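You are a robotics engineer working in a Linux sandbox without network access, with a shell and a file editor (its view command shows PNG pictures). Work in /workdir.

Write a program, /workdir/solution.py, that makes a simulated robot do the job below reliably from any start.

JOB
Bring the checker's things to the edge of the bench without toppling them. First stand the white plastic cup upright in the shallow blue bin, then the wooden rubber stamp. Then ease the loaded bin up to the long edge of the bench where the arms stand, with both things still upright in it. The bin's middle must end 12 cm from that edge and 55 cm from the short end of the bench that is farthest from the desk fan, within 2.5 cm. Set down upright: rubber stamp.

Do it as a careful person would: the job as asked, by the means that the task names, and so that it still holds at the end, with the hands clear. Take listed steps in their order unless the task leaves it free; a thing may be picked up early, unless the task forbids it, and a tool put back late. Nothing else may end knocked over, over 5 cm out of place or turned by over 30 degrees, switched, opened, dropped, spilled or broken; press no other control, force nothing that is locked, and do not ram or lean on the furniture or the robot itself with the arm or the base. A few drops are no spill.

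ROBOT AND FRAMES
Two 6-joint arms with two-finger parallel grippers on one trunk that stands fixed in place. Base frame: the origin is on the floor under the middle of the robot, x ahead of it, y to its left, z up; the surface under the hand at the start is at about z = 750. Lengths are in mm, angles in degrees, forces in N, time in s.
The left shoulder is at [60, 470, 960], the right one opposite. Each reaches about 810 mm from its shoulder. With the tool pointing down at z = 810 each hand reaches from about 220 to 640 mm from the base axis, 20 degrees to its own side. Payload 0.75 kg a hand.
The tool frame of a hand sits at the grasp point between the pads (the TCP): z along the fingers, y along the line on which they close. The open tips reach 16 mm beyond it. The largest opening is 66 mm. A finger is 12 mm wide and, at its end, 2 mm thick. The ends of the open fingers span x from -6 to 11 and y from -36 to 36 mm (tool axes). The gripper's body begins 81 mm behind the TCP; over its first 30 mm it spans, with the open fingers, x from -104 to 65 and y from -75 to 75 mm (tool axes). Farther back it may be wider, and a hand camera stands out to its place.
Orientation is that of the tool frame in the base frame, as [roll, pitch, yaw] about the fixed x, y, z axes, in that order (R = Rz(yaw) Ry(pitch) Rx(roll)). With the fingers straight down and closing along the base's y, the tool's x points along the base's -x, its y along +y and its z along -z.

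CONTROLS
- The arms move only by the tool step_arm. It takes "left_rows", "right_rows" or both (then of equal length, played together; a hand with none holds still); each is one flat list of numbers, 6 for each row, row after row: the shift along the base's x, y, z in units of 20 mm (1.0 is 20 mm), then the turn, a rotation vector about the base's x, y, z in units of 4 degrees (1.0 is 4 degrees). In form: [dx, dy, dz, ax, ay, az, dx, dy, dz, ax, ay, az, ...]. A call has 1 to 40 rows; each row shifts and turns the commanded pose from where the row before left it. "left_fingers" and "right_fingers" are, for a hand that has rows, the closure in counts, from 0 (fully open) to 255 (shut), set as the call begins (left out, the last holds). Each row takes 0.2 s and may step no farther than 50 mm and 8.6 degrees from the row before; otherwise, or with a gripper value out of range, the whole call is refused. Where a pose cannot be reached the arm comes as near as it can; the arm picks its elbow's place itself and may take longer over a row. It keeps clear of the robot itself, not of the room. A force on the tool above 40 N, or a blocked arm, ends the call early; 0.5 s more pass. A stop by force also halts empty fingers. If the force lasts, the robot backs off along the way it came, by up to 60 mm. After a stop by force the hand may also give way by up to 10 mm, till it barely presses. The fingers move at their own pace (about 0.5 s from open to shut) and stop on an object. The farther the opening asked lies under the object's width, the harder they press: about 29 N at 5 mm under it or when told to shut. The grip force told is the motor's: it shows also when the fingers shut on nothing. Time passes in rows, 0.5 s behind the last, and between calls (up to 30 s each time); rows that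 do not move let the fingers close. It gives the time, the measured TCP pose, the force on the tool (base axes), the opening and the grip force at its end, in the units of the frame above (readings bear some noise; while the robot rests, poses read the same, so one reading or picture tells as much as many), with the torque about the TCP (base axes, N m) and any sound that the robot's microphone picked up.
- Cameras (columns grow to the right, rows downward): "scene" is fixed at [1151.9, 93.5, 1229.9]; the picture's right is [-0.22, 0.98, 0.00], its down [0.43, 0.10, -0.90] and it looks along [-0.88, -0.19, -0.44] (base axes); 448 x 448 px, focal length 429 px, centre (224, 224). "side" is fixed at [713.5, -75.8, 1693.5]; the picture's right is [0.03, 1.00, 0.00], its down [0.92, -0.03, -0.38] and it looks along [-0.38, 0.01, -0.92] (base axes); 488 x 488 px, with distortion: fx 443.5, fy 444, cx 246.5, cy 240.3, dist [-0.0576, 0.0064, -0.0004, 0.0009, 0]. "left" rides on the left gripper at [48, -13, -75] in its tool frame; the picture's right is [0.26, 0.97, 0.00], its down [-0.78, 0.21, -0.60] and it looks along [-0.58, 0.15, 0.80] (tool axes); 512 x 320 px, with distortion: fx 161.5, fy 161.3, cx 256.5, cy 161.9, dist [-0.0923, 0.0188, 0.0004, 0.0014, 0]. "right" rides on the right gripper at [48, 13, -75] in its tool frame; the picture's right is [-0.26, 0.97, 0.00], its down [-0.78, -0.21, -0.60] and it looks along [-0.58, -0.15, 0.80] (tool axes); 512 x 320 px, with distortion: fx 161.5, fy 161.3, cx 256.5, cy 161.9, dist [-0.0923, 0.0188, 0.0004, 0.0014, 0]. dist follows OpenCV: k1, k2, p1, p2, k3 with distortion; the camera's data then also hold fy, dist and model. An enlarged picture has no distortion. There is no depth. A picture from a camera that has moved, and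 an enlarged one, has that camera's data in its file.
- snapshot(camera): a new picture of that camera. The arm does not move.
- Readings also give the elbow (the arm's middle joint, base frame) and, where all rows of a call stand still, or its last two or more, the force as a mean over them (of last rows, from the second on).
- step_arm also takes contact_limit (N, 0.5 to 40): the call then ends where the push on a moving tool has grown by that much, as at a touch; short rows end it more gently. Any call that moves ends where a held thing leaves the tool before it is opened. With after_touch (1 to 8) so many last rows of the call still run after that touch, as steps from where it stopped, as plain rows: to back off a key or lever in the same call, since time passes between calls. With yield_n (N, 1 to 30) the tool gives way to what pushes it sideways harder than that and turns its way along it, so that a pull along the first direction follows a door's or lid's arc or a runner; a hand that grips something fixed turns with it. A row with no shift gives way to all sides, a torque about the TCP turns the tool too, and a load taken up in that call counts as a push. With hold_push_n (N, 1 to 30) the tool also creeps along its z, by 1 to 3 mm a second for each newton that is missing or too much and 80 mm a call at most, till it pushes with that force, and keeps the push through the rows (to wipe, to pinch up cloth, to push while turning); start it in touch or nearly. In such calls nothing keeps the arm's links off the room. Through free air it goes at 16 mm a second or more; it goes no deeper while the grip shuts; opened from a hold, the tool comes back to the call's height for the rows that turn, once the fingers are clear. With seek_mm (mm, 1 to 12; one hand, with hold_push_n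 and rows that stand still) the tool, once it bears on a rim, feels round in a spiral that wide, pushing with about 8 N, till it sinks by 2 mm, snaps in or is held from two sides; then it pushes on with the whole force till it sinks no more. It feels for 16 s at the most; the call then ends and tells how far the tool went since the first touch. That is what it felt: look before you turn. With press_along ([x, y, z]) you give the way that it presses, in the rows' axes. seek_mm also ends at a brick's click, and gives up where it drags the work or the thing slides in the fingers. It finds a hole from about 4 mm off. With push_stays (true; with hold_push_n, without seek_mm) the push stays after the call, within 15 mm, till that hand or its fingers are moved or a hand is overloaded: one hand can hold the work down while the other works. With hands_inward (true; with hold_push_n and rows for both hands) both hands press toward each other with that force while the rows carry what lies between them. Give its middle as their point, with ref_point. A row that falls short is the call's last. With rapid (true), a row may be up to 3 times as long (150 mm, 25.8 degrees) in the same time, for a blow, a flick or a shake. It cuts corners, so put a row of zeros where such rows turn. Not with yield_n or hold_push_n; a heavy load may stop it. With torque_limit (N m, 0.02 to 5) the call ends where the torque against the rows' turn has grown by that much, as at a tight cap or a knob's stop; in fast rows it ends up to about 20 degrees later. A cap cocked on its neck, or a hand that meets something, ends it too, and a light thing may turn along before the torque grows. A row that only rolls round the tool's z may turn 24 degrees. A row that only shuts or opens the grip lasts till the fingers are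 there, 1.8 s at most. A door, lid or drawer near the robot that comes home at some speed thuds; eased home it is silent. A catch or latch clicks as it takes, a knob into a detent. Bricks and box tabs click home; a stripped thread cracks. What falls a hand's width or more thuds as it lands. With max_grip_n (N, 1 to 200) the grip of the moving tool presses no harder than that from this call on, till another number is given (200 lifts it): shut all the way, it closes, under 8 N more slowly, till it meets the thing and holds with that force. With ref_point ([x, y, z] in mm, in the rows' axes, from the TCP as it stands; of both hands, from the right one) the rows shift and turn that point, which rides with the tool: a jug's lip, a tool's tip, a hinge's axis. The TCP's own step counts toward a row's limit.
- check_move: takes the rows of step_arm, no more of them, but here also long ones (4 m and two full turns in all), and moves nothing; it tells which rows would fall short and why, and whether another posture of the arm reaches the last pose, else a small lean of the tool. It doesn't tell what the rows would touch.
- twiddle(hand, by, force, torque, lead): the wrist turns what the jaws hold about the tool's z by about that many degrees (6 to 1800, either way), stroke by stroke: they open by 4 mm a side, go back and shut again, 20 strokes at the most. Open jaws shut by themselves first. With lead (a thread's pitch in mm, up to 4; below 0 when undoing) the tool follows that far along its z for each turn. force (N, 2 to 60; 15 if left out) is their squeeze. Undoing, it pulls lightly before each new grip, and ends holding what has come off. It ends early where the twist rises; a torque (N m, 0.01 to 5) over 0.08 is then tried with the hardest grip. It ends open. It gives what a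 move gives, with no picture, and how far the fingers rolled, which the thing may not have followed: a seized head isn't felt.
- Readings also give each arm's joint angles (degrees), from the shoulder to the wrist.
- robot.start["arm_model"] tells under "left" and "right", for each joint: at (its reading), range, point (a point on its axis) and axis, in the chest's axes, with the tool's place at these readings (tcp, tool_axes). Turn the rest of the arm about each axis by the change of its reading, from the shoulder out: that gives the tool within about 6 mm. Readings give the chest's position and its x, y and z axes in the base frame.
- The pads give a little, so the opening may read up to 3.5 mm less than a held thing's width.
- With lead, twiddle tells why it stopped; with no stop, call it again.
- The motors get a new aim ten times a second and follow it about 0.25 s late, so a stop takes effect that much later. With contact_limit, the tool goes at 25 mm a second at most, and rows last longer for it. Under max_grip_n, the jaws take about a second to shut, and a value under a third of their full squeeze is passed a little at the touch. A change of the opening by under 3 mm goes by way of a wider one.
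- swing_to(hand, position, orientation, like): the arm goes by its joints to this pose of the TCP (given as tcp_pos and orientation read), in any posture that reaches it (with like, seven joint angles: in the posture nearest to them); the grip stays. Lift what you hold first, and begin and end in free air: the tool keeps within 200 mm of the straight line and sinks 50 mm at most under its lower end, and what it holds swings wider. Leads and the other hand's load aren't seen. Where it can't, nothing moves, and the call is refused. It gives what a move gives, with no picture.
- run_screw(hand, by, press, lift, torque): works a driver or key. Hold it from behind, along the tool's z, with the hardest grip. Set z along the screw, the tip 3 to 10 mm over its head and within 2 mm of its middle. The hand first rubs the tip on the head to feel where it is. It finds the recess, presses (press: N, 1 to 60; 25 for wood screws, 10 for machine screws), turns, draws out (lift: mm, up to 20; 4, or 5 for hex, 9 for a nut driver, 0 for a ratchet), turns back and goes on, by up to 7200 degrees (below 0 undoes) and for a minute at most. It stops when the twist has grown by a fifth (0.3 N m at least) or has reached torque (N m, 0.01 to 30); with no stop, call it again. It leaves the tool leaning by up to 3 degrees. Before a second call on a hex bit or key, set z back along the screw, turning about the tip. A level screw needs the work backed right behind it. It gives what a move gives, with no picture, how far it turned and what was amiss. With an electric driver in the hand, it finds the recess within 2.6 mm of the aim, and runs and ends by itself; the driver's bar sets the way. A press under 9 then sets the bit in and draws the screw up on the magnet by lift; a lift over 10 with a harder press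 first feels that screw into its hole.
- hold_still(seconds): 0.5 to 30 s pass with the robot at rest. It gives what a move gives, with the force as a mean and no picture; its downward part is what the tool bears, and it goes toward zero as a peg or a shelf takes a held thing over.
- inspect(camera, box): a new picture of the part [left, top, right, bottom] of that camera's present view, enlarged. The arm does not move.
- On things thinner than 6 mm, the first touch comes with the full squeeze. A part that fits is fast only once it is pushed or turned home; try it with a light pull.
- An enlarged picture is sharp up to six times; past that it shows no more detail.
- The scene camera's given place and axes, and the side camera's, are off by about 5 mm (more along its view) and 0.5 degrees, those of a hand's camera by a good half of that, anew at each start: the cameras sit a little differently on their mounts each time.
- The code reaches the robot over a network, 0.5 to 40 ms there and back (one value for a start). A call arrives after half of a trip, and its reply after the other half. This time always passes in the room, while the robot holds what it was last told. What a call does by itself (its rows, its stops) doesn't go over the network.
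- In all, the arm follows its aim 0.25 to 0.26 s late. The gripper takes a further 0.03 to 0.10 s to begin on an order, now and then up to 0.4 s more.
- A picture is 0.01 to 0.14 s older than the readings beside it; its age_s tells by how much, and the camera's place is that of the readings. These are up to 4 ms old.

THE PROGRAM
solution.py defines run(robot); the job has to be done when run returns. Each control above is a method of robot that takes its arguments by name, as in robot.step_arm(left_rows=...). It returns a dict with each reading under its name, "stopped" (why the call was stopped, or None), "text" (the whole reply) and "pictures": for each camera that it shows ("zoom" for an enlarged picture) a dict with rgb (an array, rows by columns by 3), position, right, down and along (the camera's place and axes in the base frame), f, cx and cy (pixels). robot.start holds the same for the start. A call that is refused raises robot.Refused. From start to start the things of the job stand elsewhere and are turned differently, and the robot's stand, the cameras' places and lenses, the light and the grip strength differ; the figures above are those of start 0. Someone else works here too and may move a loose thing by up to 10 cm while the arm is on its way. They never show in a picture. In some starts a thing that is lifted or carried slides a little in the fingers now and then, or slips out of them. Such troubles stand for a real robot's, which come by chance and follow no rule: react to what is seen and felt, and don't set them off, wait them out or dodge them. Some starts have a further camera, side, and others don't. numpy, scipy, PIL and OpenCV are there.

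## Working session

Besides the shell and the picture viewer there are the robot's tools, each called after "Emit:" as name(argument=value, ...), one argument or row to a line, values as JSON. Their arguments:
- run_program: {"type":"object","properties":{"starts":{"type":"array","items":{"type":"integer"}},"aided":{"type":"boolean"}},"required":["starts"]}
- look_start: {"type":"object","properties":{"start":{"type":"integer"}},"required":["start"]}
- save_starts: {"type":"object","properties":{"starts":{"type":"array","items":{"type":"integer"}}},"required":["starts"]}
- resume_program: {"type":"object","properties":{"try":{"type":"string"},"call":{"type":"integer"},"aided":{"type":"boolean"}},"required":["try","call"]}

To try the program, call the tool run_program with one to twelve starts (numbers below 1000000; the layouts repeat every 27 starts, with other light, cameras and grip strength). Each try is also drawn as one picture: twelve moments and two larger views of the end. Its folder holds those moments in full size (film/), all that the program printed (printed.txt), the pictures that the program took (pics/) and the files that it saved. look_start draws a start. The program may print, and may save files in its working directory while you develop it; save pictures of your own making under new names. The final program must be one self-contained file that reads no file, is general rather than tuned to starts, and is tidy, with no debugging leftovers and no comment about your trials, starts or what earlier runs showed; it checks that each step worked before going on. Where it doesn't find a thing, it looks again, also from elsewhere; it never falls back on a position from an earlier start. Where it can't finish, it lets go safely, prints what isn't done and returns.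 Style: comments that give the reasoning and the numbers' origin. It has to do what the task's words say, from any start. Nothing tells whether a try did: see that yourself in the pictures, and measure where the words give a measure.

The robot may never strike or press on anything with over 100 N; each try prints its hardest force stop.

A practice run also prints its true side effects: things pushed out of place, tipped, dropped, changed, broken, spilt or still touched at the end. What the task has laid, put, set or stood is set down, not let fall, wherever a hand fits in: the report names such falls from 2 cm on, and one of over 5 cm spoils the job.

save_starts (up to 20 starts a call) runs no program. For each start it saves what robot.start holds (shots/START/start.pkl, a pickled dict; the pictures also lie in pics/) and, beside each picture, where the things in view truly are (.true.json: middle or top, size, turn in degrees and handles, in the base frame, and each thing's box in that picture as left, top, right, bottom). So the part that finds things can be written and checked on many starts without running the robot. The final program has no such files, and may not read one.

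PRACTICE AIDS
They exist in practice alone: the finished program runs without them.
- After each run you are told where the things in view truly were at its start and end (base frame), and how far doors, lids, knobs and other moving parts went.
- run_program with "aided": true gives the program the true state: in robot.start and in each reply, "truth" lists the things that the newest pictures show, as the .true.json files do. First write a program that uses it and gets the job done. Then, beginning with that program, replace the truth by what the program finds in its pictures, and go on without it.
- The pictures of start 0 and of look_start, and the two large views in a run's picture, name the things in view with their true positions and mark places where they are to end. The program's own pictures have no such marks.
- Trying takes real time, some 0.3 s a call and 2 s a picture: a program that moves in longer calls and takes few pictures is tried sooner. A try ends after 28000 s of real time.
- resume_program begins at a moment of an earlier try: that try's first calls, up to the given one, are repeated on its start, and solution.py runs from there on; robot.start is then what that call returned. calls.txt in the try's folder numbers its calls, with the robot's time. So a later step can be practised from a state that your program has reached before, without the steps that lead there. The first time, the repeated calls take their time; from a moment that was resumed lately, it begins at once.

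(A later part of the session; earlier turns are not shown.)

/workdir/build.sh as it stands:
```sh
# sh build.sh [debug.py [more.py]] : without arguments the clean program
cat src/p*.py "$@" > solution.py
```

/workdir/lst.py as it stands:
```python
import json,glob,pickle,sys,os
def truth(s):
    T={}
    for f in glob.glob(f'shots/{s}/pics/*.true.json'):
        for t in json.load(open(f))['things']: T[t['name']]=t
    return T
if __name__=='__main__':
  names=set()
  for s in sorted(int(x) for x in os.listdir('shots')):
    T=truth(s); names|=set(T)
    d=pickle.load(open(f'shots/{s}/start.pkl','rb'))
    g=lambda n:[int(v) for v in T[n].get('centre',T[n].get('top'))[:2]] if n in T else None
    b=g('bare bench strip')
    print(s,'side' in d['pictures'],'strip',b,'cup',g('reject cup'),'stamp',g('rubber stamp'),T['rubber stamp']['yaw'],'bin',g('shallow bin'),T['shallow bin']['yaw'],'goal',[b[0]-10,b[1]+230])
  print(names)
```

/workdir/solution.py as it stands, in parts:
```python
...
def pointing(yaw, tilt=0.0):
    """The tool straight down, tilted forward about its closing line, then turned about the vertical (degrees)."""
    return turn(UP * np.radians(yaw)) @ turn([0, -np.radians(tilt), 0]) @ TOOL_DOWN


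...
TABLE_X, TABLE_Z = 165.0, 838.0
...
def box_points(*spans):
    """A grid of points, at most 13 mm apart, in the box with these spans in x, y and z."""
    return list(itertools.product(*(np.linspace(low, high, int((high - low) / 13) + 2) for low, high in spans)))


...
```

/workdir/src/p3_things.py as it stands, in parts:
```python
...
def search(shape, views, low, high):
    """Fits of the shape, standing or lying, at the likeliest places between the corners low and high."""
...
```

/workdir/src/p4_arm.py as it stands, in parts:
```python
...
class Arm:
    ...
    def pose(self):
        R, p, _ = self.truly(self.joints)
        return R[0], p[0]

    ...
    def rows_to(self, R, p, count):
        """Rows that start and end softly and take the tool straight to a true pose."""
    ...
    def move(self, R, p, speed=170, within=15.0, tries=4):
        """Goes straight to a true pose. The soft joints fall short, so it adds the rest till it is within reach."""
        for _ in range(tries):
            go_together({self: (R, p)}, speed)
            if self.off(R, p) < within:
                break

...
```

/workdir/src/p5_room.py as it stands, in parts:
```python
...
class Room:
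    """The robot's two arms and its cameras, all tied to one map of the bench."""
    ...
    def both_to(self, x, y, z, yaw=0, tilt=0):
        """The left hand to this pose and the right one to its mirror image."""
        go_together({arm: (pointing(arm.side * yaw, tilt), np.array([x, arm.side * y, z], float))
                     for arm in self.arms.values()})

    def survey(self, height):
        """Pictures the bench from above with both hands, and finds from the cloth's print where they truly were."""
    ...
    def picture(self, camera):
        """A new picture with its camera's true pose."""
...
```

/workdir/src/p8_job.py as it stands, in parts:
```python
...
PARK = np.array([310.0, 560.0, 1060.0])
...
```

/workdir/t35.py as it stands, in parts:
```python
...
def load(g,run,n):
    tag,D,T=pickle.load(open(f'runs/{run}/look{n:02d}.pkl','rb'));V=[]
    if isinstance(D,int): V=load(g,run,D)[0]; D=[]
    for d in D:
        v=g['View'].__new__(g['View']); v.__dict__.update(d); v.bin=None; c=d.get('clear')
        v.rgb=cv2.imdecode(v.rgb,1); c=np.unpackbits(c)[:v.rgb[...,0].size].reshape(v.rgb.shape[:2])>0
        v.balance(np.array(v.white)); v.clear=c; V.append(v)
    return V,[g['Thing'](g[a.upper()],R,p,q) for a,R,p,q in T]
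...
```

```bash
cd /workdir && sh build.sh && cat > t40.py <<'EOF'
import pickle, numpy as np, collections
from solution import *
out=pickle.load(open('runs/021_start102/probe.pkl','rb'))
print(collections.Counter(o[6] for o in out))
class A: mount_p=np.array([48.3,-12.8,-75.1])
def dist(P):
    d=np.maximum(np.c_[P[:,0]-TABLE_X,P[:,2]-TABLE_Z],0)
    return np.linalg.norm(d,axis=1).min(), np.maximum(P[:,0]-TABLE_X,P[:,2]-TABLE_Z).min()
rail = np.array(box_points((-25, 25), (-75, 75), (-82, -70)))
motor = np.array(box_points((-30, 30), (-30, 30), (-140, -100)))
bracket = np.array(box_points((-104, -50), (-25, 25), (-105, -81)))
for name,x,y,yaw,tilt,z,why in out:
    R=pointing(yaw,tilt); p=np.array([x,y,z or 755.])
    if z or x==215: print(name,x,y,yaw,tilt,z,why[:30],*['%s %.0f/%.0f'%(n,*dist(P@R.T+p)) for n,P in (('rail',rail),('motor',motor),('br',bracket))])
EOF
python3 t40.py
```

```text
Counter({"the arm would meet the robot's body": 171, 'every row is in reach': 80, "the arm can't take that pose from this posture": 1})
left 215 100.0 -90 0 840 the arm would meet the robot's rail 72/72 motor 104/102 br 87/83
left 215 100.0 -90 20 840 the arm would meet the robot's rail 59/59 motor 88/86 br 98/95
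left 215 100.0 -90 40 845 the arm would meet the robot's rail 45/45 motor 67/64 br 104/101
left 215 100.0 -60 0 840 the arm would meet the robot's rail 72/72 motor 102/102 br 99/83
left 215 100.0 -60 20 840 the arm would meet the robot's rail 59/59 motor 86/86 br 103/95
left 215 100.0 -60 40 840 the arm would meet the robot's rail 40/40 motor 59/59 br 99/96
left 215 100.0 -30 0 815 the arm would meet the robot's rail 47/47 motor 78/77 br 99/81
left 215 100.0 -30 20 825 the arm would meet the robot's rail 44/44 motor 71/71 br 97/80
left 215 100.0 -30 40 830 the arm would meet the robot's rail 30/30 motor 49/49 br 90/86
left 215 100.0 0 0 760 the arm would meet the robot's rail 25/25 motor 30/22 br 100/100
left 215 100.0 0 20 800 the arm would meet the robot's rail 19/19 motor 46/46 br 89/66
left 215 100.0 0 40 815 the arm would meet the robot's rail 15/15 motor 34/34 br 80/71
left 215 100.0 30 0 815 the arm would meet the robot's rail 47/47 motor 78/77 br 99/81
left 215 100.0 30 20 825 the arm would meet the robot's rail 44/44 motor 71/71 br 97/80
left 215 100.0 30 40 830 the arm would meet the robot's rail 30/30 motor 49/49 br 90/86
left 215 100.0 60 0 840 the arm would meet the robot's rail 72/72 motor 102/102 br 99/83
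left 215 100.0 60 20 840 the arm would meet the robot's rail 59/59 motor 86/86 br 103/95
left 215 100.0 60 40 840 the arm would meet the robot's rail 40/40 motor 59/59 br 99/96
left 215 100.0 90 0 840 the arm would meet the robot's rail 72/72 motor 104/102 br 87/83
left 215 100.0 90 20 840 the arm would meet the robot's rail 59/59 motor 88/86 br 98/95
left 215 100.0 90 40 845 the arm would meet the robot's rail 45/45 motor 67/64 br 104/101
left 240 100.0 -90 20 765 the arm would meet the robot's rail 0/0 motor 46/45 br 54/50
left 240 100.0 -90 40 785 the arm would meet the robot's rail 0/0 motor 45/45 br 65/50
left 240 100.0 -60 0 785 the arm would meet the robot's rail 17/17 motor 58/47 br 83/78
left 240 100.0 -60 20 805 the arm would meet the robot's rail 24/24 motor 54/51 br 87/63
left 240 100.0 -60 40 820 the arm would meet the robot's rail 20/20 motor 40/39 br 89/76
left 240 100.0 -30 20 800 the arm would meet the robot's rail 19/19 motor 46/46 br 97/76
left 240 100.0 -30 40 815 the arm would meet the robot's rail 15/15 motor 34/34 br 87/71
left 240 100.0 0 20 785 the arm would meet the robot's rail 28/23 motor 33/31 br 102/86
left 240 100.0 0 40 815 the arm would meet the robot's rail 18/15 motor 34/34 br 94/71
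left 240 100.0 30 20 800 the arm would meet the robot's rail 19/19 motor 46/46 br 97/76
left 240 100.0 30 40 815 the arm would meet the robot's rail 15/15 motor 34/34 br 87/71
left 240 100.0 60 0 790 the arm would meet the robot's rail 22/22 motor 62/52 br 85/78
left 240 100.0 60 20 805 the arm would meet the robot's rail 24/24 motor 54/51 br 87/63
left 240 100.0 60 40 820 the arm would meet the robot's rail 20/20 motor 40/39 br 89/76
left 240 100.0 90 0 770 the arm would meet the robot's rail 2/2 motor 55/45 br 52/50
left 240 100.0 90 20 775 the arm would meet the robot's rail 0/0 motor 50/45 br 58/50
left 240 100.0 90 40 795 the arm would meet the robot's rail 0/0 motor 47/45 br 72/51
left 270 100.0 -60 40 870 the arm can't take that pose f rail 70/70 motor 96/89 br 148/126
left 270 100.0 -30 40 810 the arm would meet the robot's rail 15/12 motor 33/29 br 104/75
left 270 100.0 0 40 815 the arm would meet the robot's rail 41/33 motor 39/34 br 116/84
left 270 100.0 30 40 780 the arm would meet the robot's rail 5/5 motor 11/9 br 87/67
left 270 100.0 60 40 785 the arm would meet the robot's rail 4/4 motor 34/27 br 87/69
left 215 250.0 -90 0 840 the arm would meet the robot's rail 72/72 motor 104/102 br 87/83
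left 215 250.0 -90 20 840 the arm would meet the robot's rail 59/59 motor 88/86 br 98/95
left 215 250.0 -90 40 845 the arm would meet the robot's rail 45/45 motor 67/64 br 104/101
left 215 250.0 -60 0 840 the arm would meet the robot's rail 72/72 motor 102/102 br 99/83
left 215 250.0 -60 20 840 the arm would meet the robot's rail 59/59 motor 86/86 br 103/95
left 215 250.0 -60 40 840 the arm would meet the robot's rail 40/40 motor 59/59 br 99/96
left 215 250.0 -30 0 815 the arm would meet the robot's rail 47/47 motor 78/77 br 99/81
left 215 250.0 -30 20 825 the arm would meet the robot's rail 44/44 motor 71/71 br 97/80
left 215 250.0 -30 40 830 the arm would meet the robot's rail 30/30 motor 49/49 br 90/86
left 215 250.0 0 0 760 the arm would meet the robot's rail 25/25 motor 30/22 br 100/100
left 215 250.0 0 20 800 the arm would meet the robot's rail 19/19 motor 46/46 br 89/66
left 215 250.0 0 40 815 the arm would meet the robot's rail 15/15 motor 34/34 br 80/71
left 215 250.0 30 0 815 the arm would meet the robot's rail 47/47 motor 78/77 br 99/81
left 215 250.0 30 20 825 the arm would meet the robot's rail 44/44 motor 71/71 br 97/80
left 215 250.0 30 40 830 the arm would meet the robot's rail 30/30 motor 49/49 br 90/86
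left 215 250.0 60 0 840 the arm would meet the robot's rail 72/72 motor 102/102 br 99/83
left 215 250.0 60 20 840 the arm would meet the robot's rail 59/59 motor 86/86 br 103/95
left 215 250.0 60 40 840 the arm would meet the robot's rail 40/40 motor 59/59 br 99/96
left 215 250.0 90 0 840 the arm would meet the robot's rail 72/72 motor 104/102 br 87/83
left 215 250.0 90 20 840 the arm would meet the robot's rail 59/59 motor 88/86 br 98/95
left 215 250.0 90 40 845 the arm would meet the robot's rail 45/45 motor 67/64 br 104/101
left 240 250.0 -90 20 765 the arm would meet the robot's rail 0/0 motor 46/45 br 54/50
left 240 250.0 -90 40 785 the arm would meet the robot's rail 0/0 motor 45/45 br 65/50
left 240 250.0 -60 0 785 the arm would meet the robot's rail 17/17 motor 58/47 br 83/78
left 240 250.0 -60 20 805 the arm would meet the robot's rail 24/24 motor 54/51 br 87/63
left 240 250.0 -60 40 820 the arm would meet the robot's rail 20/20 motor 40/39 br 89/76
left 240 250.0 -30 20 800 the arm would meet the robot's rail 19/19 motor 46/46 br 97/76
left 240 250.0 -30 40 815 the arm would meet the robot's rail 15/15 motor 34/34 br 87/71
left 240 250.0 0 20 785 the arm would meet the robot's rail 28/23 motor 33/31 br 102/86
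left 240 250.0 0 40 815 the arm would meet the robot's rail 18/15 motor 34/34 br 94/71
left 240 250.0 30 20 800 the arm would meet the robot's rail 19/19 motor 46/46 br 97/76
left 240 250.0 30 40 815 the arm would meet the robot's rail 15/15 motor 34/34 br 87/71
left 240 250.0 60 0 790 the arm would meet the robot's rail 22/22 motor 62/52 br 85/78
left 240 250.0 60 20 805 the arm would meet the robot's rail 24/24 motor 54/51 br 87/63
left 240 250.0 60 40 820 the arm would meet the robot's rail 20/20 motor 40/39 br 89/76
left 240 250.0 90 0 770 the arm would meet the robot's rail 2/2 motor 55/45 br 52/50
left 240 250.0 90 20 775 the arm would meet the robot's rail 0/0 motor 50/45 br 58/50
left 240 250.0 90 40 795 the arm would meet the robot's rail 0/0 motor 47/45 br 72/51
left 270 250.0 -60 40 785 the arm would meet the robot's rail 4/4 motor 34/27 br 87/69
left 270 250.0 -30 40 810 the arm would meet the robot's rail 15/12 motor 33/29 br 104/75
left 270 250.0 0 40 815 the arm would meet the robot's rail 41/33 motor 39/34 br 116/84
left 270 250.0 30 40 780 the arm would meet the robot's rail 5/5 motor 11/9 br 87/67
left 270 250.0 60 40 785 the arm would meet the robot's rail 4/4 motor 34/27 br 87/69
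left 215 420.0 -90 0 855 the arm would meet the robot's rail 87/87 motor 119/117 br 101/98
left 215 420.0 -90 20 865 the arm would meet the robot's rail 84/84 motor 113/111 br 123/120
left 215 420.0 -90 40 875 the arm would meet the robot's rail 75/75 motor 96/94 br 134/131
left 215 420.0 -60 0 845 the arm would meet the robot's rail 77/77 motor 107/107 br 103/88
left 215 420.0 -60 20 870 the arm would meet the robot's rail 89/89 motor 116/116 br 131/125
left 215 420.0 -60 40 890 the arm would meet the robot's rail 90/90 motor 109/109 br 148/146
left 215 420.0 -30 0 815 the arm would meet the robot's rail 47/47 motor 78/77 br 99/81
left 215 420.0 -30 20 860 the arm would meet the robot's rail 79/79 motor 106/106 br 127/115
left 215 420.0 -30 40 920 the arm would meet the robot's rail 120/120 motor 139/139 br 178/176
left 215 420.0 0 0 810 the arm would meet the robot's rail 49/42 motor 75/72 br 113/100
left 215 420.0 0 20 855 the arm would meet the robot's rail 74/74 motor 101/101 br 130/110
left 215 420.0 0 40 900 the arm would meet the robot's rail 100/100 motor 119/119 br 160/156
left 215 420.0 30 0 835 the arm would meet the robot's rail 67/67 motor 97/97 br 112/81
left 215 420.0 30 20 865 the arm would meet the robot's rail 84/84 motor 111/111 br 132/120
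left 215 420.0 30 40 920 the arm would meet the robot's rail 120/120 motor 139/139 br 178/176
left 215 420.0 60 0 860 the arm would meet the robot's rail 92/92 motor 122/122 br 116/103
left 215 420.0 60 20 870 the arm would meet the robot's rail 89/89 motor 116/116 br 131/125
left 215 420.0 60 40 880 the arm would meet the robot's rail 80/80 motor 99/99 br 138/136
left 215 420.0 90 0 860 the arm would meet the robot's rail 92/92 motor 124/122 br 106/103
left 215 420.0 90 20 850 the arm would meet the robot's rail 69/69 motor 98/96 br 108/105
left 215 420.0 90 40 845 the arm would meet the robot's rail 45/45 motor 67/64 br 104/101
left 240 420.0 -90 0 790 the arm would meet the robot's rail 22/22 motor 69/52 br 60/50
left 240 420.0 -90 20 800 the arm would meet the robot's rail 19/19 motor 64/46 br 74/55
left 240 420.0 -90 40 830 the arm would meet the robot's rail 30/30 motor 67/49 br 100/86
left 240 420.0 -60 0 785 the arm would meet the robot's rail 17/17 motor 58/47 br 83/78
left 240 420.0 -60 20 830 the arm would meet the robot's rail 49/49 motor 78/76 br 106/85
left 240 420.0 -60 40 860 the arm would meet the robot's rail 60/60 motor 80/79 br 125/116
left 240 420.0 -30 20 835 the arm would meet the robot's rail 54/54 motor 81/81 br 120/90
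left 240 420.0 -30 40 880 the arm would meet the robot's rail 80/80 motor 99/99 br 145/136
left 240 420.0 0 20 835 the arm would meet the robot's rail 61/54 motor 82/81 br 130/94
left 240 420.0 0 40 880 the arm would meet the robot's rail 80/80 motor 99/99 br 149/136
left 240 420.0 30 20 805 the arm would meet the robot's rail 24/24 motor 51/51 br 99/76
left 240 420.0 30 40 860 the arm would meet the robot's rail 60/60 motor 79/79 br 127/116
left 240 420.0 60 0 805 the arm would meet the robot's rail 37/37 motor 75/67 br 92/78
left 240 420.0 60 20 830 the arm would meet the robot's rail 49/49 motor 78/76 br 106/85
left 240 420.0 60 40 850 the arm would meet the robot's rail 50/50 motor 70/69 br 116/106
left 240 420.0 90 0 805 the arm would meet the robot's rail 37/37 motor 81/67 br 69/50
left 240 420.0 90 20 775 the arm would meet the robot's rail 0/0 motor 50/45 br 58/50
left 240 420.0 90 40 795 the arm would meet the robot's rail 0/0 motor 47/45 br 72/51
left 270 420.0 -60 40 800 the arm would meet the robot's rail 8/8 motor 40/32 br 95/73
left 270 420.0 -30 40 810 the arm would meet the robot's rail 15/12 motor 33/29 br 104/75
left 270 420.0 0 40 845 the arm would meet the robot's rail 60/45 motor 67/64 br 136/101
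left 270 420.0 30 40 810 the arm would meet the robot's rail 15/12 motor 33/29 br 104/75
left 270 420.0 60 40 785 the arm would meet the robot's rail 4/4 motor 34/27 br 87/69
right 215 -250.0 -90 0 835 the arm would meet the robot's rail 67/67 motor 99/97 br 82/78
right 215 -250.0 -90 20 840 the arm would meet the robot's rail 59/59 motor 88/86 br 98/95
right 215 -250.0 -90 40 840 the arm would meet the robot's rail 40/40 motor 63/59 br 99/96
right 215 -250.0 -60 0 835 the arm would meet the robot's rail 67/67 motor 97/97 br 94/78
right 215 -250.0 -60 20 835 the arm would meet the robot's rail 54/54 motor 81/81 br 98/90
right 215 -250.0 -60 40 840 the arm would meet the robot's rail 40/40 motor 59/59 br 99/96
right 215 -250.0 -30 0 810 the arm would meet the robot's rail 42/42 motor 73/72 br 97/81
right 215 -250.0 -30 20 825 the arm would meet the robot's rail 44/44 motor 71/71 br 97/80
right 215 -250.0 -30 40 830 the arm would meet the robot's rail 30/30 motor 49/49 br 90/86
right 215 -250.0 0 0 760 the arm would meet the robot's rail 25/25 motor 30/22 br 100/100
right 215 -250.0 0 20 800 the arm would meet the robot's rail 19/19 motor 46/46 br 89/66
right 215 -250.0 0 40 815 the arm would meet the robot's rail 15/15 motor 34/34 br 80/71
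right 215 -250.0 30 0 810 the arm would meet the robot's rail 42/42 motor 73/72 br 97/81
right 215 -250.0 30 20 820 the arm would meet the robot's rail 39/39 motor 66/66 br 93/75
right 215 -250.0 30 40 830 the arm would meet the robot's rail 30/30 motor 49/49 br 90/86
right 215 -250.0 60 0 835 the arm would meet the robot's rail 67/67 motor 97/97 br 94/78
right 215 -250.0 60 20 835 the arm would meet the robot's rail 54/54 motor 81/81 br 98/90
right 215 -250.0 60 40 835 the arm would meet the robot's rail 35/35 motor 54/54 br 94/91
right 215 -250.0 90 0 835 the arm would meet the robot's rail 67/67 motor 99/97 br 82/78
right 215 -250.0 90 20 840 the arm would meet the robot's rail 59/59 motor 88/86 br 98/95
right 215 -250.0 90 40 840 the arm would meet the robot's rail 40/40 motor 63/59 br 99/96
right 240 -250.0 -90 20 770 the arm would meet the robot's rail 0/0 motor 48/45 br 56/50
right 240 -250.0 -90 40 785 the arm would meet the robot's rail 0/0 motor 45/45 br 65/50
right 240 -250.0 -60 0 785 the arm would meet the robot's rail 17/17 motor 58/47 br 83/78
right 240 -250.0 -60 20 805 the arm would meet the robot's rail 24/24 motor 54/51 br 87/63
right 240 -250.0 -60 40 820 the arm would meet the robot's rail 20/20 motor 40/39 br 89/76
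right 240 -250.0 -30 20 800 the arm would meet the robot's rail 19/19 motor 46/46 br 97/76
right 240 -250.0 -30 40 815 the arm would meet the robot's rail 15/15 motor 34/34 br 87/71
right 240 -250.0 0 20 785 the arm would meet the robot's rail 28/23 motor 33/31 br 102/86
right 240 -250.0 0 40 815 the arm would meet the robot's rail 18/15 motor 34/34 br 94/71
right 240 -250.0 30 20 795 the arm would meet the robot's rail 14/14 motor 41/41 br 94/73
right 240 -250.0 30 40 815 the arm would meet the robot's rail 15/15 motor 34/34 br 87/71
right 240 -250.0 60 0 785 the arm would meet the robot's rail 17/17 motor 58/47 br 83/78
right 240 -250.0 60 20 805 the arm would meet the robot's rail 24/24 motor 54/51 br 87/63
right 240 -250.0 60 40 820 the arm would meet the robot's rail 20/20 motor 40/39 br 89/76
right 240 -250.0 90 20 765 the arm would meet the robot's rail 0/0 motor 46/45 br 54/50
right 240 -250.0 90 40 785 the arm would meet the robot's rail 0/0 motor 45/45 br 65/50
right 270 -250.0 -60 40 785 the arm would meet the robot's rail 4/4 motor 34/27 br 87/69
right 270 -250.0 -30 40 780 the arm would meet the robot's rail 5/5 motor 11/9 br 87/67
right 270 -250.0 0 40 810 the arm would meet the robot's rail 38/33 motor 34/29 br 113/84
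right 270 -250.0 30 40 810 the arm would meet the robot's rail 15/12 motor 33/29 br 104/75
right 270 -250.0 60 40 785 the arm would meet the robot's rail 4/4 motor 34/27 br 87/69
```

```bash
cd /workdir && python3 lst.py | head -40; sed -n '/slide cost/,$p' runs/019_start102/log.txt | grep -v " reg " | head -60
```

```text
0 True strip [370, -100] cup [475, -343] stamp [398, 232] 142.0 bin [555, -13] 180.0 goal [360, 130]
1 True strip [370, -150] cup [426, -432] stamp [359, 212] 106.0 bin [567, -171] 180.0 goal [360, 80]
2 True strip [370, -100] cup [477, -367] stamp [337, 293] 65.0 bin [545, -66] -180.0 goal [360, 130]
3 True strip [370, -150] cup [299, -192] stamp [340, 204] 15.0 bin [578, -143] -180.0 goal [360, 80]
4 True strip [420, -100] cup [328, -334] stamp [493, 209] -69.0 bin [617, -82] -180.0 goal [410, 130]
5 True strip [370, -250] cup [330, -339] stamp [357, 139] 91.0 bin [653, -225] 180.0 goal [360, -20]
6 True strip [370, -50] cup [295, -202] stamp [306, 191] -140.0 bin [534, 8] 180.0 goal [360, 180]
7 True strip [320, -150] cup [348, -407] stamp [346, 29] -156.0 bin [583, -116] 180.0 goal [310, 80]
8 True strip [370, -100] cup [294, -189] stamp [359, 264] 83.0 bin [611, -108] 180.0 goal [360, 130]
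9 True strip [370, -100] cup [395, -250] stamp [340, 151] -151.0 bin [599, -51] 180.0 goal [360, 130]
10 True strip [370, -50] cup [296, -191] stamp [366, 191] 119.0 bin [509, -31] -180.0 goal [360, 180]
11 True strip [370, -150] cup [415, -338] stamp [384, 29] -65.0 bin [547, -68] -180.0 goal [360, 80]
12 True strip [370, -150] cup [304, -231] stamp [457, 76] 169.0 bin [633, -166] 180.0 goal [360, 80]
13 True strip [320, -50] cup [405, -208] stamp [416, 374] 44.0 bin [554, 32] 180.0 goal [310, 180]
14 True strip [320, 0] cup [321, -305] stamp [367, 360] -47.0 bin [556, 31] 180.0 goal [310, 230]
15 True strip [320, -100] cup [330, -405] stamp [315, 99] -61.0 bin [553, -59] 180.0 goal [310, 130]
16 True strip [370, -100] cup [418, -372] stamp [325, 134] -135.0 bin [509, -134] 180.0 goal [360, 130]
17 True strip [370, -50] cup [344, -289] stamp [423, 199] -140.0 bin [548, -28] 180.0 goal [360, 180]
18 True strip [370, -50] cup [401, -282] stamp [385, 185] -77.0 bin [535, -21] 180.0 goal [360, 180]
19 True strip [370, -150] cup [304, -274] stamp [433, 211] 43.0 bin [550, -155] -180.0 goal [360, 80]
20 True strip [370, -150] cup [298, -392] stamp [439, 181] 116.0 bin [625, -111] -180.0 goal [360, 80]
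21 True strip [320, -100] cup [417, -233] stamp [223, 208] 151.0 bin [558, 27] -180.0 goal [310, 130]
22 True strip [320, -100] cup [410, -389] stamp [365, 352] -91.0 bin [586, -159] 180.0 goal [310, 130]
23 True strip [370, -100] cup [394, -361] stamp [331, 272] 2.0 bin [576, -167] 180.0 goal [360, 130]
24 True strip [370, -50] cup [314, -113] stamp [339, 169] 75.0 bin [572, -1] -180.0 goal [360, 180]
25 True strip [320, -150] cup [298, -228] stamp [347, 258] -142.0 bin [532, -27] 180.0 goal [310, 80]
26 True strip [370, -100] cup [335, -234] stamp [357, 78] -110.0 bin [552, -180] 180.0 goal [360, 130]
27 True strip [370, -100] cup [475, -343] stamp [398, 232] 142.0 bin [555, -13] 180.0 goal [360, 130]
28 True strip [370, -150] cup [426, -432] stamp [359, 212] 106.0 bin [567, -171] 180.0 goal [360, 80]
29 True strip [370, -100] cup [477, -367] stamp [337, 293] 65.0 bin [545, -66] 180.0 goal [360, 130]
30 True strip [370, -150] cup [299, -192] stamp [340, 204] 15.0 bin [578, -143] 180.0 goal [360, 80]
31 True strip [420, -100] cup [328, -334] stamp [493, 209] -69.0 bin [617, -82] 180.0 goal [410, 130]
32 True strip [370, -250] cup [330, -339] stamp [357, 139] 91.0 bin [653, -225] 180.0 goal [360, -20]
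33 True strip [370, -50] cup [295, -202] stamp [306, 191] -140.0 bin [534, 8] -180.0 goal [360, 180]
34 True strip [320, -150] cup [348, -407] stamp [346, 29] -156.0 bin [583, -116] 180.0 goal [310, 80]
35 True strip [370, -100] cup [294, -189] stamp [359, 264] 83.0 bin [611, -108] 180.0 goal [360, 130]
36 True strip [370, -100] cup [395, -250] stamp [340, 151] -151.0 bin [599, -51] 180.0 goal [360, 130]
37 True strip [370, -50] cup [296, -191] stamp [366, 191] 119.0 bin [509, -31] -180.0 goal [360, 180]
38 True strip [370, -150] cup [415, -338] stamp [384, 29] -65.0 bin [547, -68] -180.0 goal [360, 80]
39 True strip [370, -150] cup [304, -231] stamp [457, 76] 169.0 bin [633, -166] 180.0 goal [360, 80]
 233 slide cost 1.6 left [461.9  32.  816. ] yaw -90 tilt 20 [-243.     0.4   -0. ]
 238  move left [461.9  32.  900. ] [ 0.3 -0.2  0.2] [ 0.  -0.1 -0.3]
 242 look 25 ok bin [560.1  30.9 750. ] tilt 0.0 yaw -0.0 q 0.71;
 243  move left [462.1  31.1 872. ] [0.8 0.4 1. ] [ 0.5 -0.3  0.4]
 246 look 26 ok bin [560.2  30.9 750. ] tilt 0.0 yaw -0.1 q 0.72;
 250  move left [462.2  31.1 816. ] [0.7 0.  0.8] [ 0.1  0.  -0. ]
 253 look 27 ok bin [561.1  31.  750. ] tilt 0.0 yaw -0.3 q 0.72;
 255 take True 12.8 29.0
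 258  move left [422.5  31.2 817.8] [ 8.1  1.9 -1.4] [-0.2 -0.8 -0. ]
 260  move left [382.   31.2 817.8] [ 0.3  0.9 -1.8] [ 0.2 -0.3 -0.3]
 263  move left [341.5  31.3 817.8] [-0.6 -0.5 -1.7] [0.5 0.5 0.1]
 266  move left [301.   31.4 817.8] [-1.2 -0.3 -0.9] [ 0.5  0.4 -0. ]
 269  move left [260.5  31.5 817.8] [-0.8  0.9 -1.8] [-0.1 -0.1  0. ]
 271  move left [220.   31.5 817.8] [-0.9 -0.4  0.2] [ 0.2 -0.   0.3]
 274  move left [217.1  31.1 873.6] [-2.2  1.7 -4.7] [0.5 0.5 0. ]
 276  move left [217.1  31.1 900. ] [ 0.1 -0.9  0.1] [ 0.4 -0.  -0.2]
 283 look 28 ok bin [317.9  33.  750. ] tilt 0.0 yaw 1.7 q 0.75;
 284 look 29 ok cup [285.9 -60.1 754. ] tilt 0.0 yaw -3.9 q 0.93;
 285 look 30 ok stamp [272.6 121.8 754. ] tilt 0.0 yaw 10.0 q 0.72;
 285 slide cost 0.3 left [313.6 177.4 816. ] yaw 2 tilt 0 [-0.8 97.9  0. ]
 288  move right [ 310. -560. 1060.] [-2.3  3.7  0. ] [0.9 0.3 0. ]
 291  move left [313.6 177.4 900. ] [ 0.5  3.  -1.1] [ 0.4 -0.4  0.2]
 294 look 31 ok bin [315.1  33.6 750. ] tilt 0.0 yaw 1.5 q 0.74;
 297 look 32 ok bin [315.1  33.6 750. ] tilt 0.0 yaw 1.5 q 0.74;
 299  move left [310.8 178.  872. ] [-0.6 -0.7 -0.5] [-0.3  0.   0.1]
 301 look 33 ok bin [315.1  33.5 750. ] tilt 0.0 yaw 1.4 q 0.72;
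 303  move left [310.8 177.9 816. ] [-0.7  0.1  1.3] [ 0.2  0.1 -0.2]
 305 look 34 ok bin [315.   33.4 750. ] tilt 0.0 yaw 1.4 q 0.74;
 307 take True 12.6 29.1
 310  move left [309.9 210.7 818.1] [-0.3 -5.9 -1.8] [-0.3 -0.1 -0.1]
 312  move left [309.6 243.3 818.1] [-1.5  1.5 -1.8] [ 0.1  0.2 -0. ]
 316  move left [309.4 276.  818.1] [-0.   2.  -1.6] [ 0.5  0.5 -0.2]
 319  move left [309.2 280.2 871.8] [-3.7  3.3 -5.5] [0.7 0.8 0.1]
 321  move left [309.2 280.2 900. ] [1.  0.2 0.1] [ 0.1 -0.2  0. ]
 328 look 35 ok bin [314.6 134.5 750. ] tilt 0.0 yaw 1.2 q 0.74;
 329 look 36 ok cup [282.1  40.6 754. ] tilt 0.0 yaw -4.2 q 0.92;
 329 look 37 ok stamp [271.  222.8 754. ] tilt 0.0 yaw 11.2 q 0.69;
 333  move left [ 310.  560. 1060.] [ 2.1 -3.4  1.8] [-0.9 -0.  -0.1]
 335  move right [ 310. -560. 1060.] [-1.2  1.5  1.1] [ 0.7  0.2 -0.2]
 335 END bin [314.6 134.5 750. ] tilt 0.0 yaw 1.2 q 0.74; cup [282.1  40.6 754. ] tilt 0.0 yaw -4.2 q 0.92; stamp [271.  222.8 754. ] tilt 0.0 yaw 11.2 q 0.69; goal [317.1 130.9] MB 337
```

```bash
cd /workdir && for d in runs/019_*; do echo == $d; sed -n '/slide cost/,$p' $d/log.txt | grep -v " reg \|look" | awk '/slide cost/{print} /take True/{f=1;next} f&&/move/{a[n++]=$0; split($0,b,"[][]"); split(b[2],c," "); if(c[3]>850){print a[n-2]; f=0}}'; done
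```

```text
== runs/019_start100
 345 slide cost 0.3 right [ 452.3 -150.8  816. ] yaw 90 tilt 0 [-189.8   -0.5    0. ]
 379  move right [ 265.4 -151.2  817.6] [-1.4  0.1 -1.1] [-0.4  0.2 -0. ]
 392 slide cost 1.2 left [348.1  -8.2 816. ] yaw -0 tilt 10 [ -2.9 234.    0. ]
 425  move left [346.3 228.2 816. ] [-0.3  2.1 -1. ] [0.2 0.3 0.5]
== runs/019_start101
 319 slide cost 2.0 right [ 526.4 -106.8  816. ] yaw 90 tilt 20 [-265.6   -0.    -0. ]
 358  move right [ 258.8 -104.9  818.5] [0.7 1.8 2.2] [0.1 0.  0.1]
 371 slide cost 0.4 left [361.2  37.3 816. ] yaw -2 tilt 0 [  1.6 188.    0. ]
 405  move left [363.5 226.6 817.6] [-0.9  1.5 -1.3] [ 0.1  0.2 -0.1]
== runs/019_start102
 233 slide cost 1.6 left [461.9  32.  816. ] yaw -90 tilt 20 [-243.     0.4   -0. ]
 271  move left [220.   31.5 817.8] [-0.9 -0.4  0.2] [ 0.2 -0.   0.3]
 285 slide cost 0.3 left [313.6 177.4 816. ] yaw 2 tilt 0 [-0.8 97.9  0. ]
 316  move left [309.4 276.  818.1] [-0.   2.  -1.6] [ 0.5  0.5 -0.2]
== runs/019_start103
 321 slide cost 0.4 right [ 484.6 -153.6  816. ] yaw 89 tilt 0 [-275.8    2.5   -0. ]
 373  move right [ 206.3 -155.7  812.5] [-0.1  0.8  0.8] [-0.2 -0.3 -0.3]
 384 slide cost 0.7 left [309.2 -12.8 816. ] yaw -1 tilt 10 [  3.4 289.8   0. ]
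 425  move left [311.8 280.8 816.2] [-0.3 -0.4  0.7] [-0.2  0.2  0.3]
== runs/019_start104
 345 slide cost 0.4 right [ 477.9 -168.8  816. ] yaw 90 tilt 0 [-220.8   -0.4    0. ]
 380  move right [ 248.  -167.7  817. ] [-0.7 -0.6 -0.3] [-0.5  0.  -0.3]
 392 slide cost 1.9 left [347.2 -29.9 816. ] yaw -0 tilt 20 [  7.6 302.5   0. ]
 433  move left [356.2 274.6 815.2] [ 1.6 -0.5  0.6] [-0.  -0.3  0.3]
== runs/019_start105
 288 slide cost 2.9 right [471.4 -16.3 816. ] yaw 90 tilt 20 [-212.2   -0.4   -0. ]
 333  move right [248.9 -17.6 815.2] [0.1 1.6 2.3] [ 0.   0.1 -0.3]
 345 slide cost 0.3 left [349.1 140.6 816. ] yaw -1 tilt 0 [  9.6 178.8   0. ]
 372  move left [358.8 319.3 817.7] [ 0.7  0.4 -1.1] [ 0.1  0.1 -0.5]
== runs/019_start106
 271 slide cost 1.2 right [434.  -41.1 816. ] yaw 90 tilt 10 [-216.3   -0.6   -0. ]
 313  move right [218.  -41.  818.6] [-0.7 -0.4 -0.7] [-0.3  0.1 -0.5]
 326 slide cost 0.4 left [317.5 117.3 816. ] yaw -1 tilt 0 [-0.5 99.5  0. ]
 352  move left [317.7 216.8 817.8] [-0.7  0.7 -1.8] [0.7 0.1 0.1]
== runs/019_start107
 245 slide cost 0.3 right [ 455.6 -175.9  816. ] yaw 90 tilt 0 [-195.5    0.6   -0. ]
 286  move right [ 257.8 -175.2  816.8] [0.4 0.1 1. ] [ 0.  -0.2 -0.1]
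 300 slide cost 2.0 left [356.3 -30.3 816. ] yaw 0 tilt 20 [  2.3 302.4   0. ]
 345  move left [356.7 271.8 816.4] [ 2.1 -1.   2.7] [-0.7 -0.3  0.5]
== runs/019_start108
 252 slide cost 2.0 right [459.6 -29.6 816. ] yaw 90 tilt 20 [-197.9    1.1   -0. ]
 292  move right [261.  -30.1 816.3] [-1.8 -0.3 -0.5] [-0.2  0.1 -0. ]
 304 slide cost 0.3 left [363.2 126.8 816. ] yaw -2 tilt 0 [  1.5 144.1   0. ]
 335  move left [363.5 273.1 815.1] [-0.3  0.3  0.6] [-0.1  0.  -0.1]
== runs/019_start109
 333 slide cost 0.4 right [ 468.6 -168.3  816. ] yaw 90 tilt 0 [-205.6   -1.4   -0. ]
 366  move right [ 264.7 -169.2  817.4] [-2.3 -0.3 -1.5] [-0.5  0.2 -0.5]
 377 slide cost 1.8 left [361.9 -23.7 816. ] yaw -0 tilt 20 [ -2.1 243.8   0. ]
 413  move left [360.5 220.9 816.1] [1.2 0.9 0.8] [ 0.1  0.1 -0.1]
== runs/019_start110
 265 slide cost 0.7 right [446.9 -63.  816. ] yaw 90 tilt 10 [-185.8   -0.9   -0. ]
 302  move right [259.6 -64.4 816.2] [-1.5  0.  -1.8] [-0.4  0.1 -0.1]
 314 slide cost 0.3 left [357.7  81.  816. ] yaw -0 tilt 0 [  0.8 192.6   0. ]
 343  move left [356.9 274.6 816.2] [ 0.5  1.7 -1.4] [ 0.3  0.2 -0.2]
== runs/019_start111
 346 slide cost 0.5 right [ 480.7 -141.6  816. ] yaw 90 tilt 0 [-221.5   -0.5   -0. ]
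 378  move right [ 254.3 -139.1  818.2] [-1.7  0.1 -1.9] [-0.5  0.2 -0.1]
 388 slide cost 0.8 left [353.    2.4 816. ] yaw -1 tilt 10 [  5.1 219.4   0. ]
 418  move left [355.9 223.2 818.6] [-0.6  1.9 -2. ] [ 0.7  0.3 -0.2]
```

View /workdir/runs/019_start103/film.png

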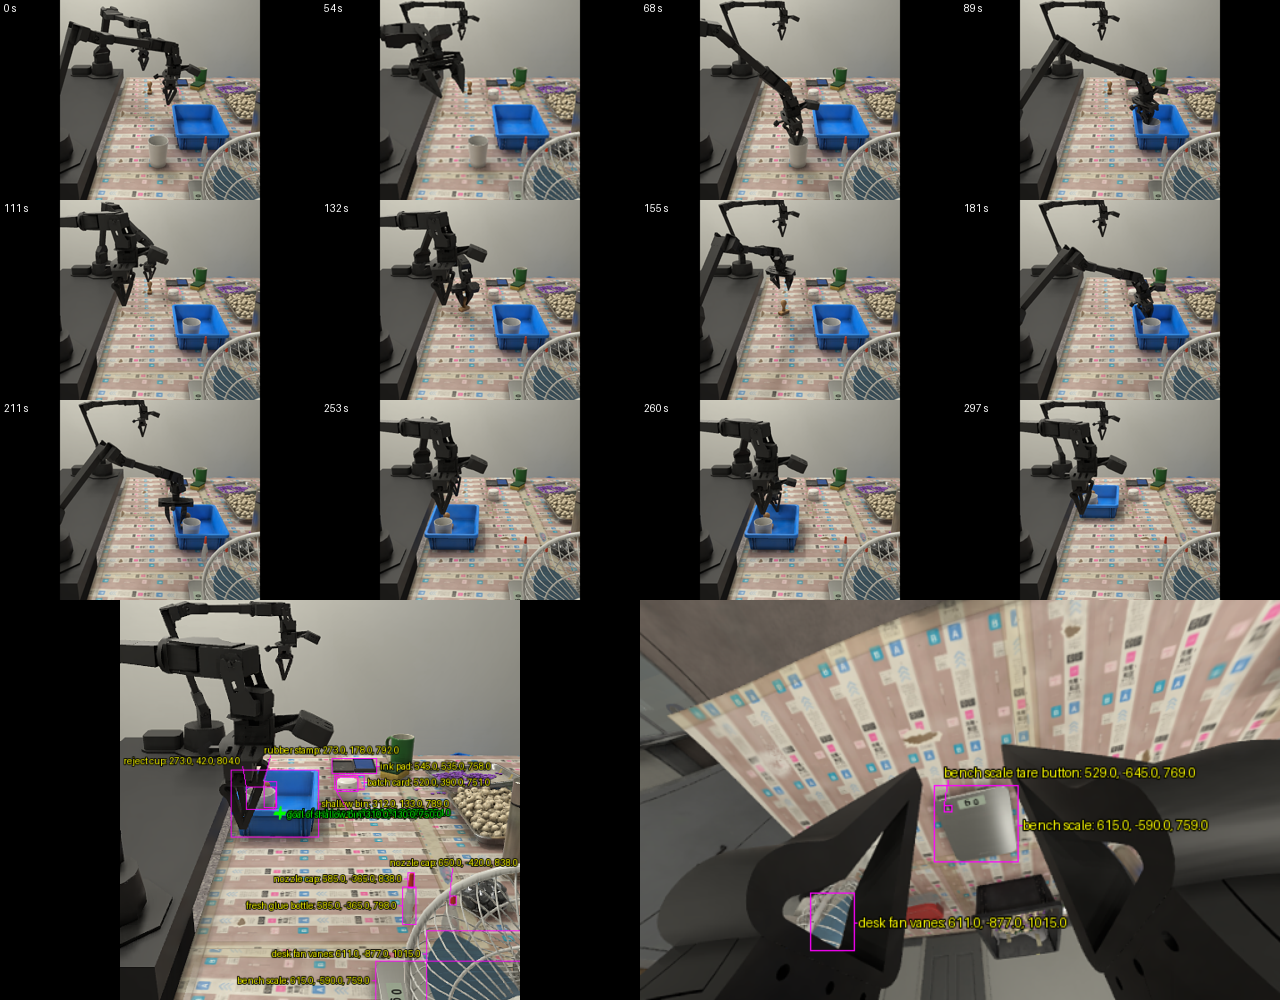

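```bash
cd /workdir && cat > x_probe.py <<'EOF'

def run(robot):
    import re, pickle
    room = Room(robot)
    arm = room.arms['right']
    room.both_to(300,300,1000)
    for y in (0,-50,-100,-155,-250):
      for yaw,tilt in ((90,0),(90,20),(-90,0)):
        R = pointing(yaw,tilt); p=np.array([300,y,816.])
        rows = np.r_[arm.rows_to(R,p,4), np.tile([-0.2,0,0,0,0,0],(36,1))]
        t = robot.check_move(right_rows=rows.ravel().tolist())['text']
        m=re.search(r'\(row (\d+): ([^;]*);',t)
        print(y,yaw,tilt,300-4*(int(m.group(1))-5) if m else None,m.group(2) if m else t)
    print(arm.readings['right_tcp_pos'],arm.pose[1])
EOF
sh build.sh x_probe.py
```

```text
(no output)
```

Emit:
run_program(
  starts=[103],
)

```text
start 103: the program ran to its end; ended at 3 s after 16 calls; force stops 0; side effects: none; picture: runs/022_start103/film.png
truly, at the start (base frame, mm): reject cup middle [410.0, -389.0, 800.0], turned 54.0 degrees; shallow blue bin top [586.0, -159.0, 754.0], turned 180.0 degrees; rubber stamp middle [365.0, 352.0, 788.0], turned -91.0 degrees; shallow bin middle [586.0, -159.0, 789.0], turned 180.0 degrees; bare bench strip top [320.0, -100.0, 750.0], turned 90.0 degrees; nozzle cap middle [585.0, -365.0, 838.0], turned 65.0 degrees; fresh glue bottle middle [585.0, -365.0, 798.0], turned 65.0 degrees; nozzle cap middle [650.0, -420.0, 838.0], turned 115.0 degrees; dial middle [505.0, 250.0, 798.0], turned to 0.0 degrees (shut 0.0, open 355.0); clockwork timer middle [505.0, 250.0, 767.0], turned -110.0 degrees; fresh glue bottle middle [650.0, -420.0, 798.0], turned 115.0 degrees; tyre bag middle [743.0, -312.0, 775.0]; flask lid middle [843.0, -195.0, 947.0], turned 90.0 degrees; vacuum flask middle [843.0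, -195.0, 850.0], turned 90.0 degrees; batch card middle [520.0, 390.0, 751.0], turned 94.0 degrees; bench scale middle [615.0, -590.0, 759.0], turned -90.0 degrees
truly, at the end (base frame, mm): reject cup middle [410.0, -389.0, 800.0], turned 54.0 degrees; shallow blue bin top [586.0, -159.0, 754.0], turned 180.0 degrees; rubber stamp middle [365.0, 352.0, 788.0], turned -91.0 degrees; shallow bin middle [586.0, -159.0, 789.0], turned 180.0 degrees; bare bench strip top [320.0, -100.0, 750.0], turned 90.0 degrees; dial middle [505.0, 250.0, 798.0], turned to 0.0 degrees (shut 0.0, open 355.0); clockwork timer middle [505.0, 250.0, 767.0], turned -110.0 degrees; nozzle cap middle [585.0, -365.0, 838.0], turned 65.0 degrees; batch card middle [520.0, 390.0, 751.0], turned 94.0 degrees; fresh glue bottle middle [585.0, -365.0, 798.0], turned 65.0 degrees; nozzle cap middle [650.0, -420.0, 838.0], turned 115.0 degrees; fresh glue bottle middle [650.0, -420.0, 798.0], turned 115.0 degrees; ink pad middle [545.0, 535.0, 758.0], turned 90.0 degrees
truly, parts that move: dial turns from 0 (shut) to 355 (open) degrees: 0 at the start, 0 to 0 on the way, 0 at the end
0 90 0 228 the arm would meet the robot's body
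0 90 20 228 the arm would meet the robot's body
0 -90 0 228 the arm would meet the robot's body
-50 90 0 228 the arm would meet the robot's body
-50 90 20 228 the arm would meet the robot's body
-50 -90 0 228 the arm would meet the robot's body
-100 90 0 228 the arm would meet the robot's body
-100 90 20 228 the arm would meet the robot's body
-100 -90 0 228 the arm would meet the robot's body
-155 90 0 228 the arm would meet the robot's body
-155 90 20 228 the arm would meet the robot's body
-155 -90 0 228 the arm would meet the robot's body
-250 90 0 228 the arm would meet the robot's body
-250 90 20 228 the arm would meet the robot's body
-250 -90 0 228 the arm would meet the robot's body
[303.4, -299.3, 1003.0] [ 303.34388208 -299.18052671 1003.17576456]
```

```bash
cd /workdir && sed -n '/slide cost/,$p' runs/019_start103/log.txt | head -32; cat > x_probe.py <<'EOF'

def run(robot):
    import re, pickle
    np.set_printoptions(precision=1,suppress=True)
    room = Room(robot)
    room.survey(1080)
    for name in ('right','left'):
        arm = room.arms[name]
        R = pointing(-90*arm.side,0)
        arm.move(R,np.array([290,-155*-arm.side,900.]),within=4)
        for x in (290,250,230,215,200):
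            p=np.array([x,-155*-arm.side,816.])
            t = robot.check_move(**{name+'_rows':arm.rows_to(R,p,4).ravel().tolist()})['text']
            arm.move(R,p,speed=50,within=3)
            room.picture(name)
            print(name,x,arm.readings[name+'_tcp_pos'],arm.readings[name+'_orientation'],arm.pose[1],t[:120])
        print(arm.readings['text'])
        arm.move(R,np.array([290,-155*-arm.side,950.]))
        arm.move(pointing(0),PARK*[1,arm.side,1])
EOF
sh build.sh x_probe.py
```

```text
 321 slide cost 0.4 right [ 484.6 -153.6  816. ] yaw 89 tilt 0 [-275.8    2.5   -0. ]
 328  move right [ 484.6 -153.6  900. ] [-1.  -0.4  0.2] [-0.1  0.2  0.1]
 329  reg right [ 0.2 -0.  -0.8] [-0.3  0.1 -0.1]
 331 look 34 ok bin [ 580.5 -155.9  750. ] tilt 0.0 yaw 0.2 q 0.70;
 332  reg right [0.3 0.5 0.3] [-0.3  0.  -0. ]
 334 look 35 ok bin [ 580.6 -154.2  750. ] tilt 0.0 yaw 0.1 q 0.70;
 339  move right [ 482.6 -153.3  872. ] [-1.2 -0.9 -1.5] [-0.2  0.3 -0. ]
 339  reg right [1.5 0.4 0.6] [-0.2 -0.   0. ]
 342 look 36 ok bin [ 580.8 -154.3  750. ] tilt 0.0 yaw 0.1 q 0.70;
 346  move right [ 482.8 -153.4  816. ] [-1.  -1.3 -2.1] [-0.2  0.2 -0.4]
 347  reg right [0. 0. 0.] [ 0. -0. -0.]
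 348 look 37 ok bin [ 580.4 -157.9  750. ] tilt 0.0 yaw 0.3 q 0.70;
 351  move right [ 482.4 -157.   816. ] [-0.3 -1.3 -4.5] [-0.2  0.4 -0.1]
 353 take True 12.5 33.3
 356  move right [ 442.7 -157.9  812.5] [ 4.5 -2.4  4.6] [ 0.1 -0.6  0.1]
 359  move right [ 403.3 -157.5  812.5] [1.8 1.2 4.8] [-0.2 -0.5 -0.5]
 362  move right [ 363.9 -157.2  812.5] [ 0.4 -0.4  1.7] [ 0.2 -0.3  0.3]
 364  move right [ 324.5 -156.8  812.5] [0.6 2.  0.8] [ 0.  -0.  -0.2]
 367  move right [ 285.1 -156.5  812.5] [-0.7 -1.5  1.7] [-0.   0.3  0.3]
 370  move right [ 245.7 -156.1  812.5] [-0.9  0.6  0.2] [0.2 0.  0. ]
 373  move right [ 206.3 -155.7  812.5] [-0.1  0.8  0.8] [-0.2 -0.3 -0.3]
 375  move right [ 206.8 -154.8  869.3] [-4.6 -4.2 -6.2] [-1.1  0.8 -0. ]
 377  move right [ 206.8 -154.8  900. ] [-0.3  1.3 -1.5] [-0.2 -0.1 -0. ]
 380  reg left [0.3 0.3 0.7] [-0.2  0.2  0. ]
 381  reg right [-0.9 -0.1 -0.1] [ 0.2 -0.   0. ]
 383 look 38 ok bin [ 306.1 -157.3  750. ] tilt 0.0 yaw -1.2 q 0.74;
 383 look 39 ok cup [ 264. -245.  754.] tilt 0.0 yaw 0.7 q 0.92;
 384 look 40 ok stamp [ 263.5 -110.8  754. ] tilt 0.0 yaw 2.0 q 0.76;
 384 slide cost 0.7 left [309.2 -12.8 816. ] yaw -1 tilt 10 [  3.4 289.8   0. ]
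 387  move right [ 310. -560. 1060.] [1.6 0.3 0.7] [ 0.7  0.2 -0. ]
 390  move left [309.2 -12.8 900. ] [-0.7  3.9 -2.4] [0.7 0.2 0. ]
 391  reg left [-1.  -0.7 -0.3] [-0.1  0.  -0.2]
```

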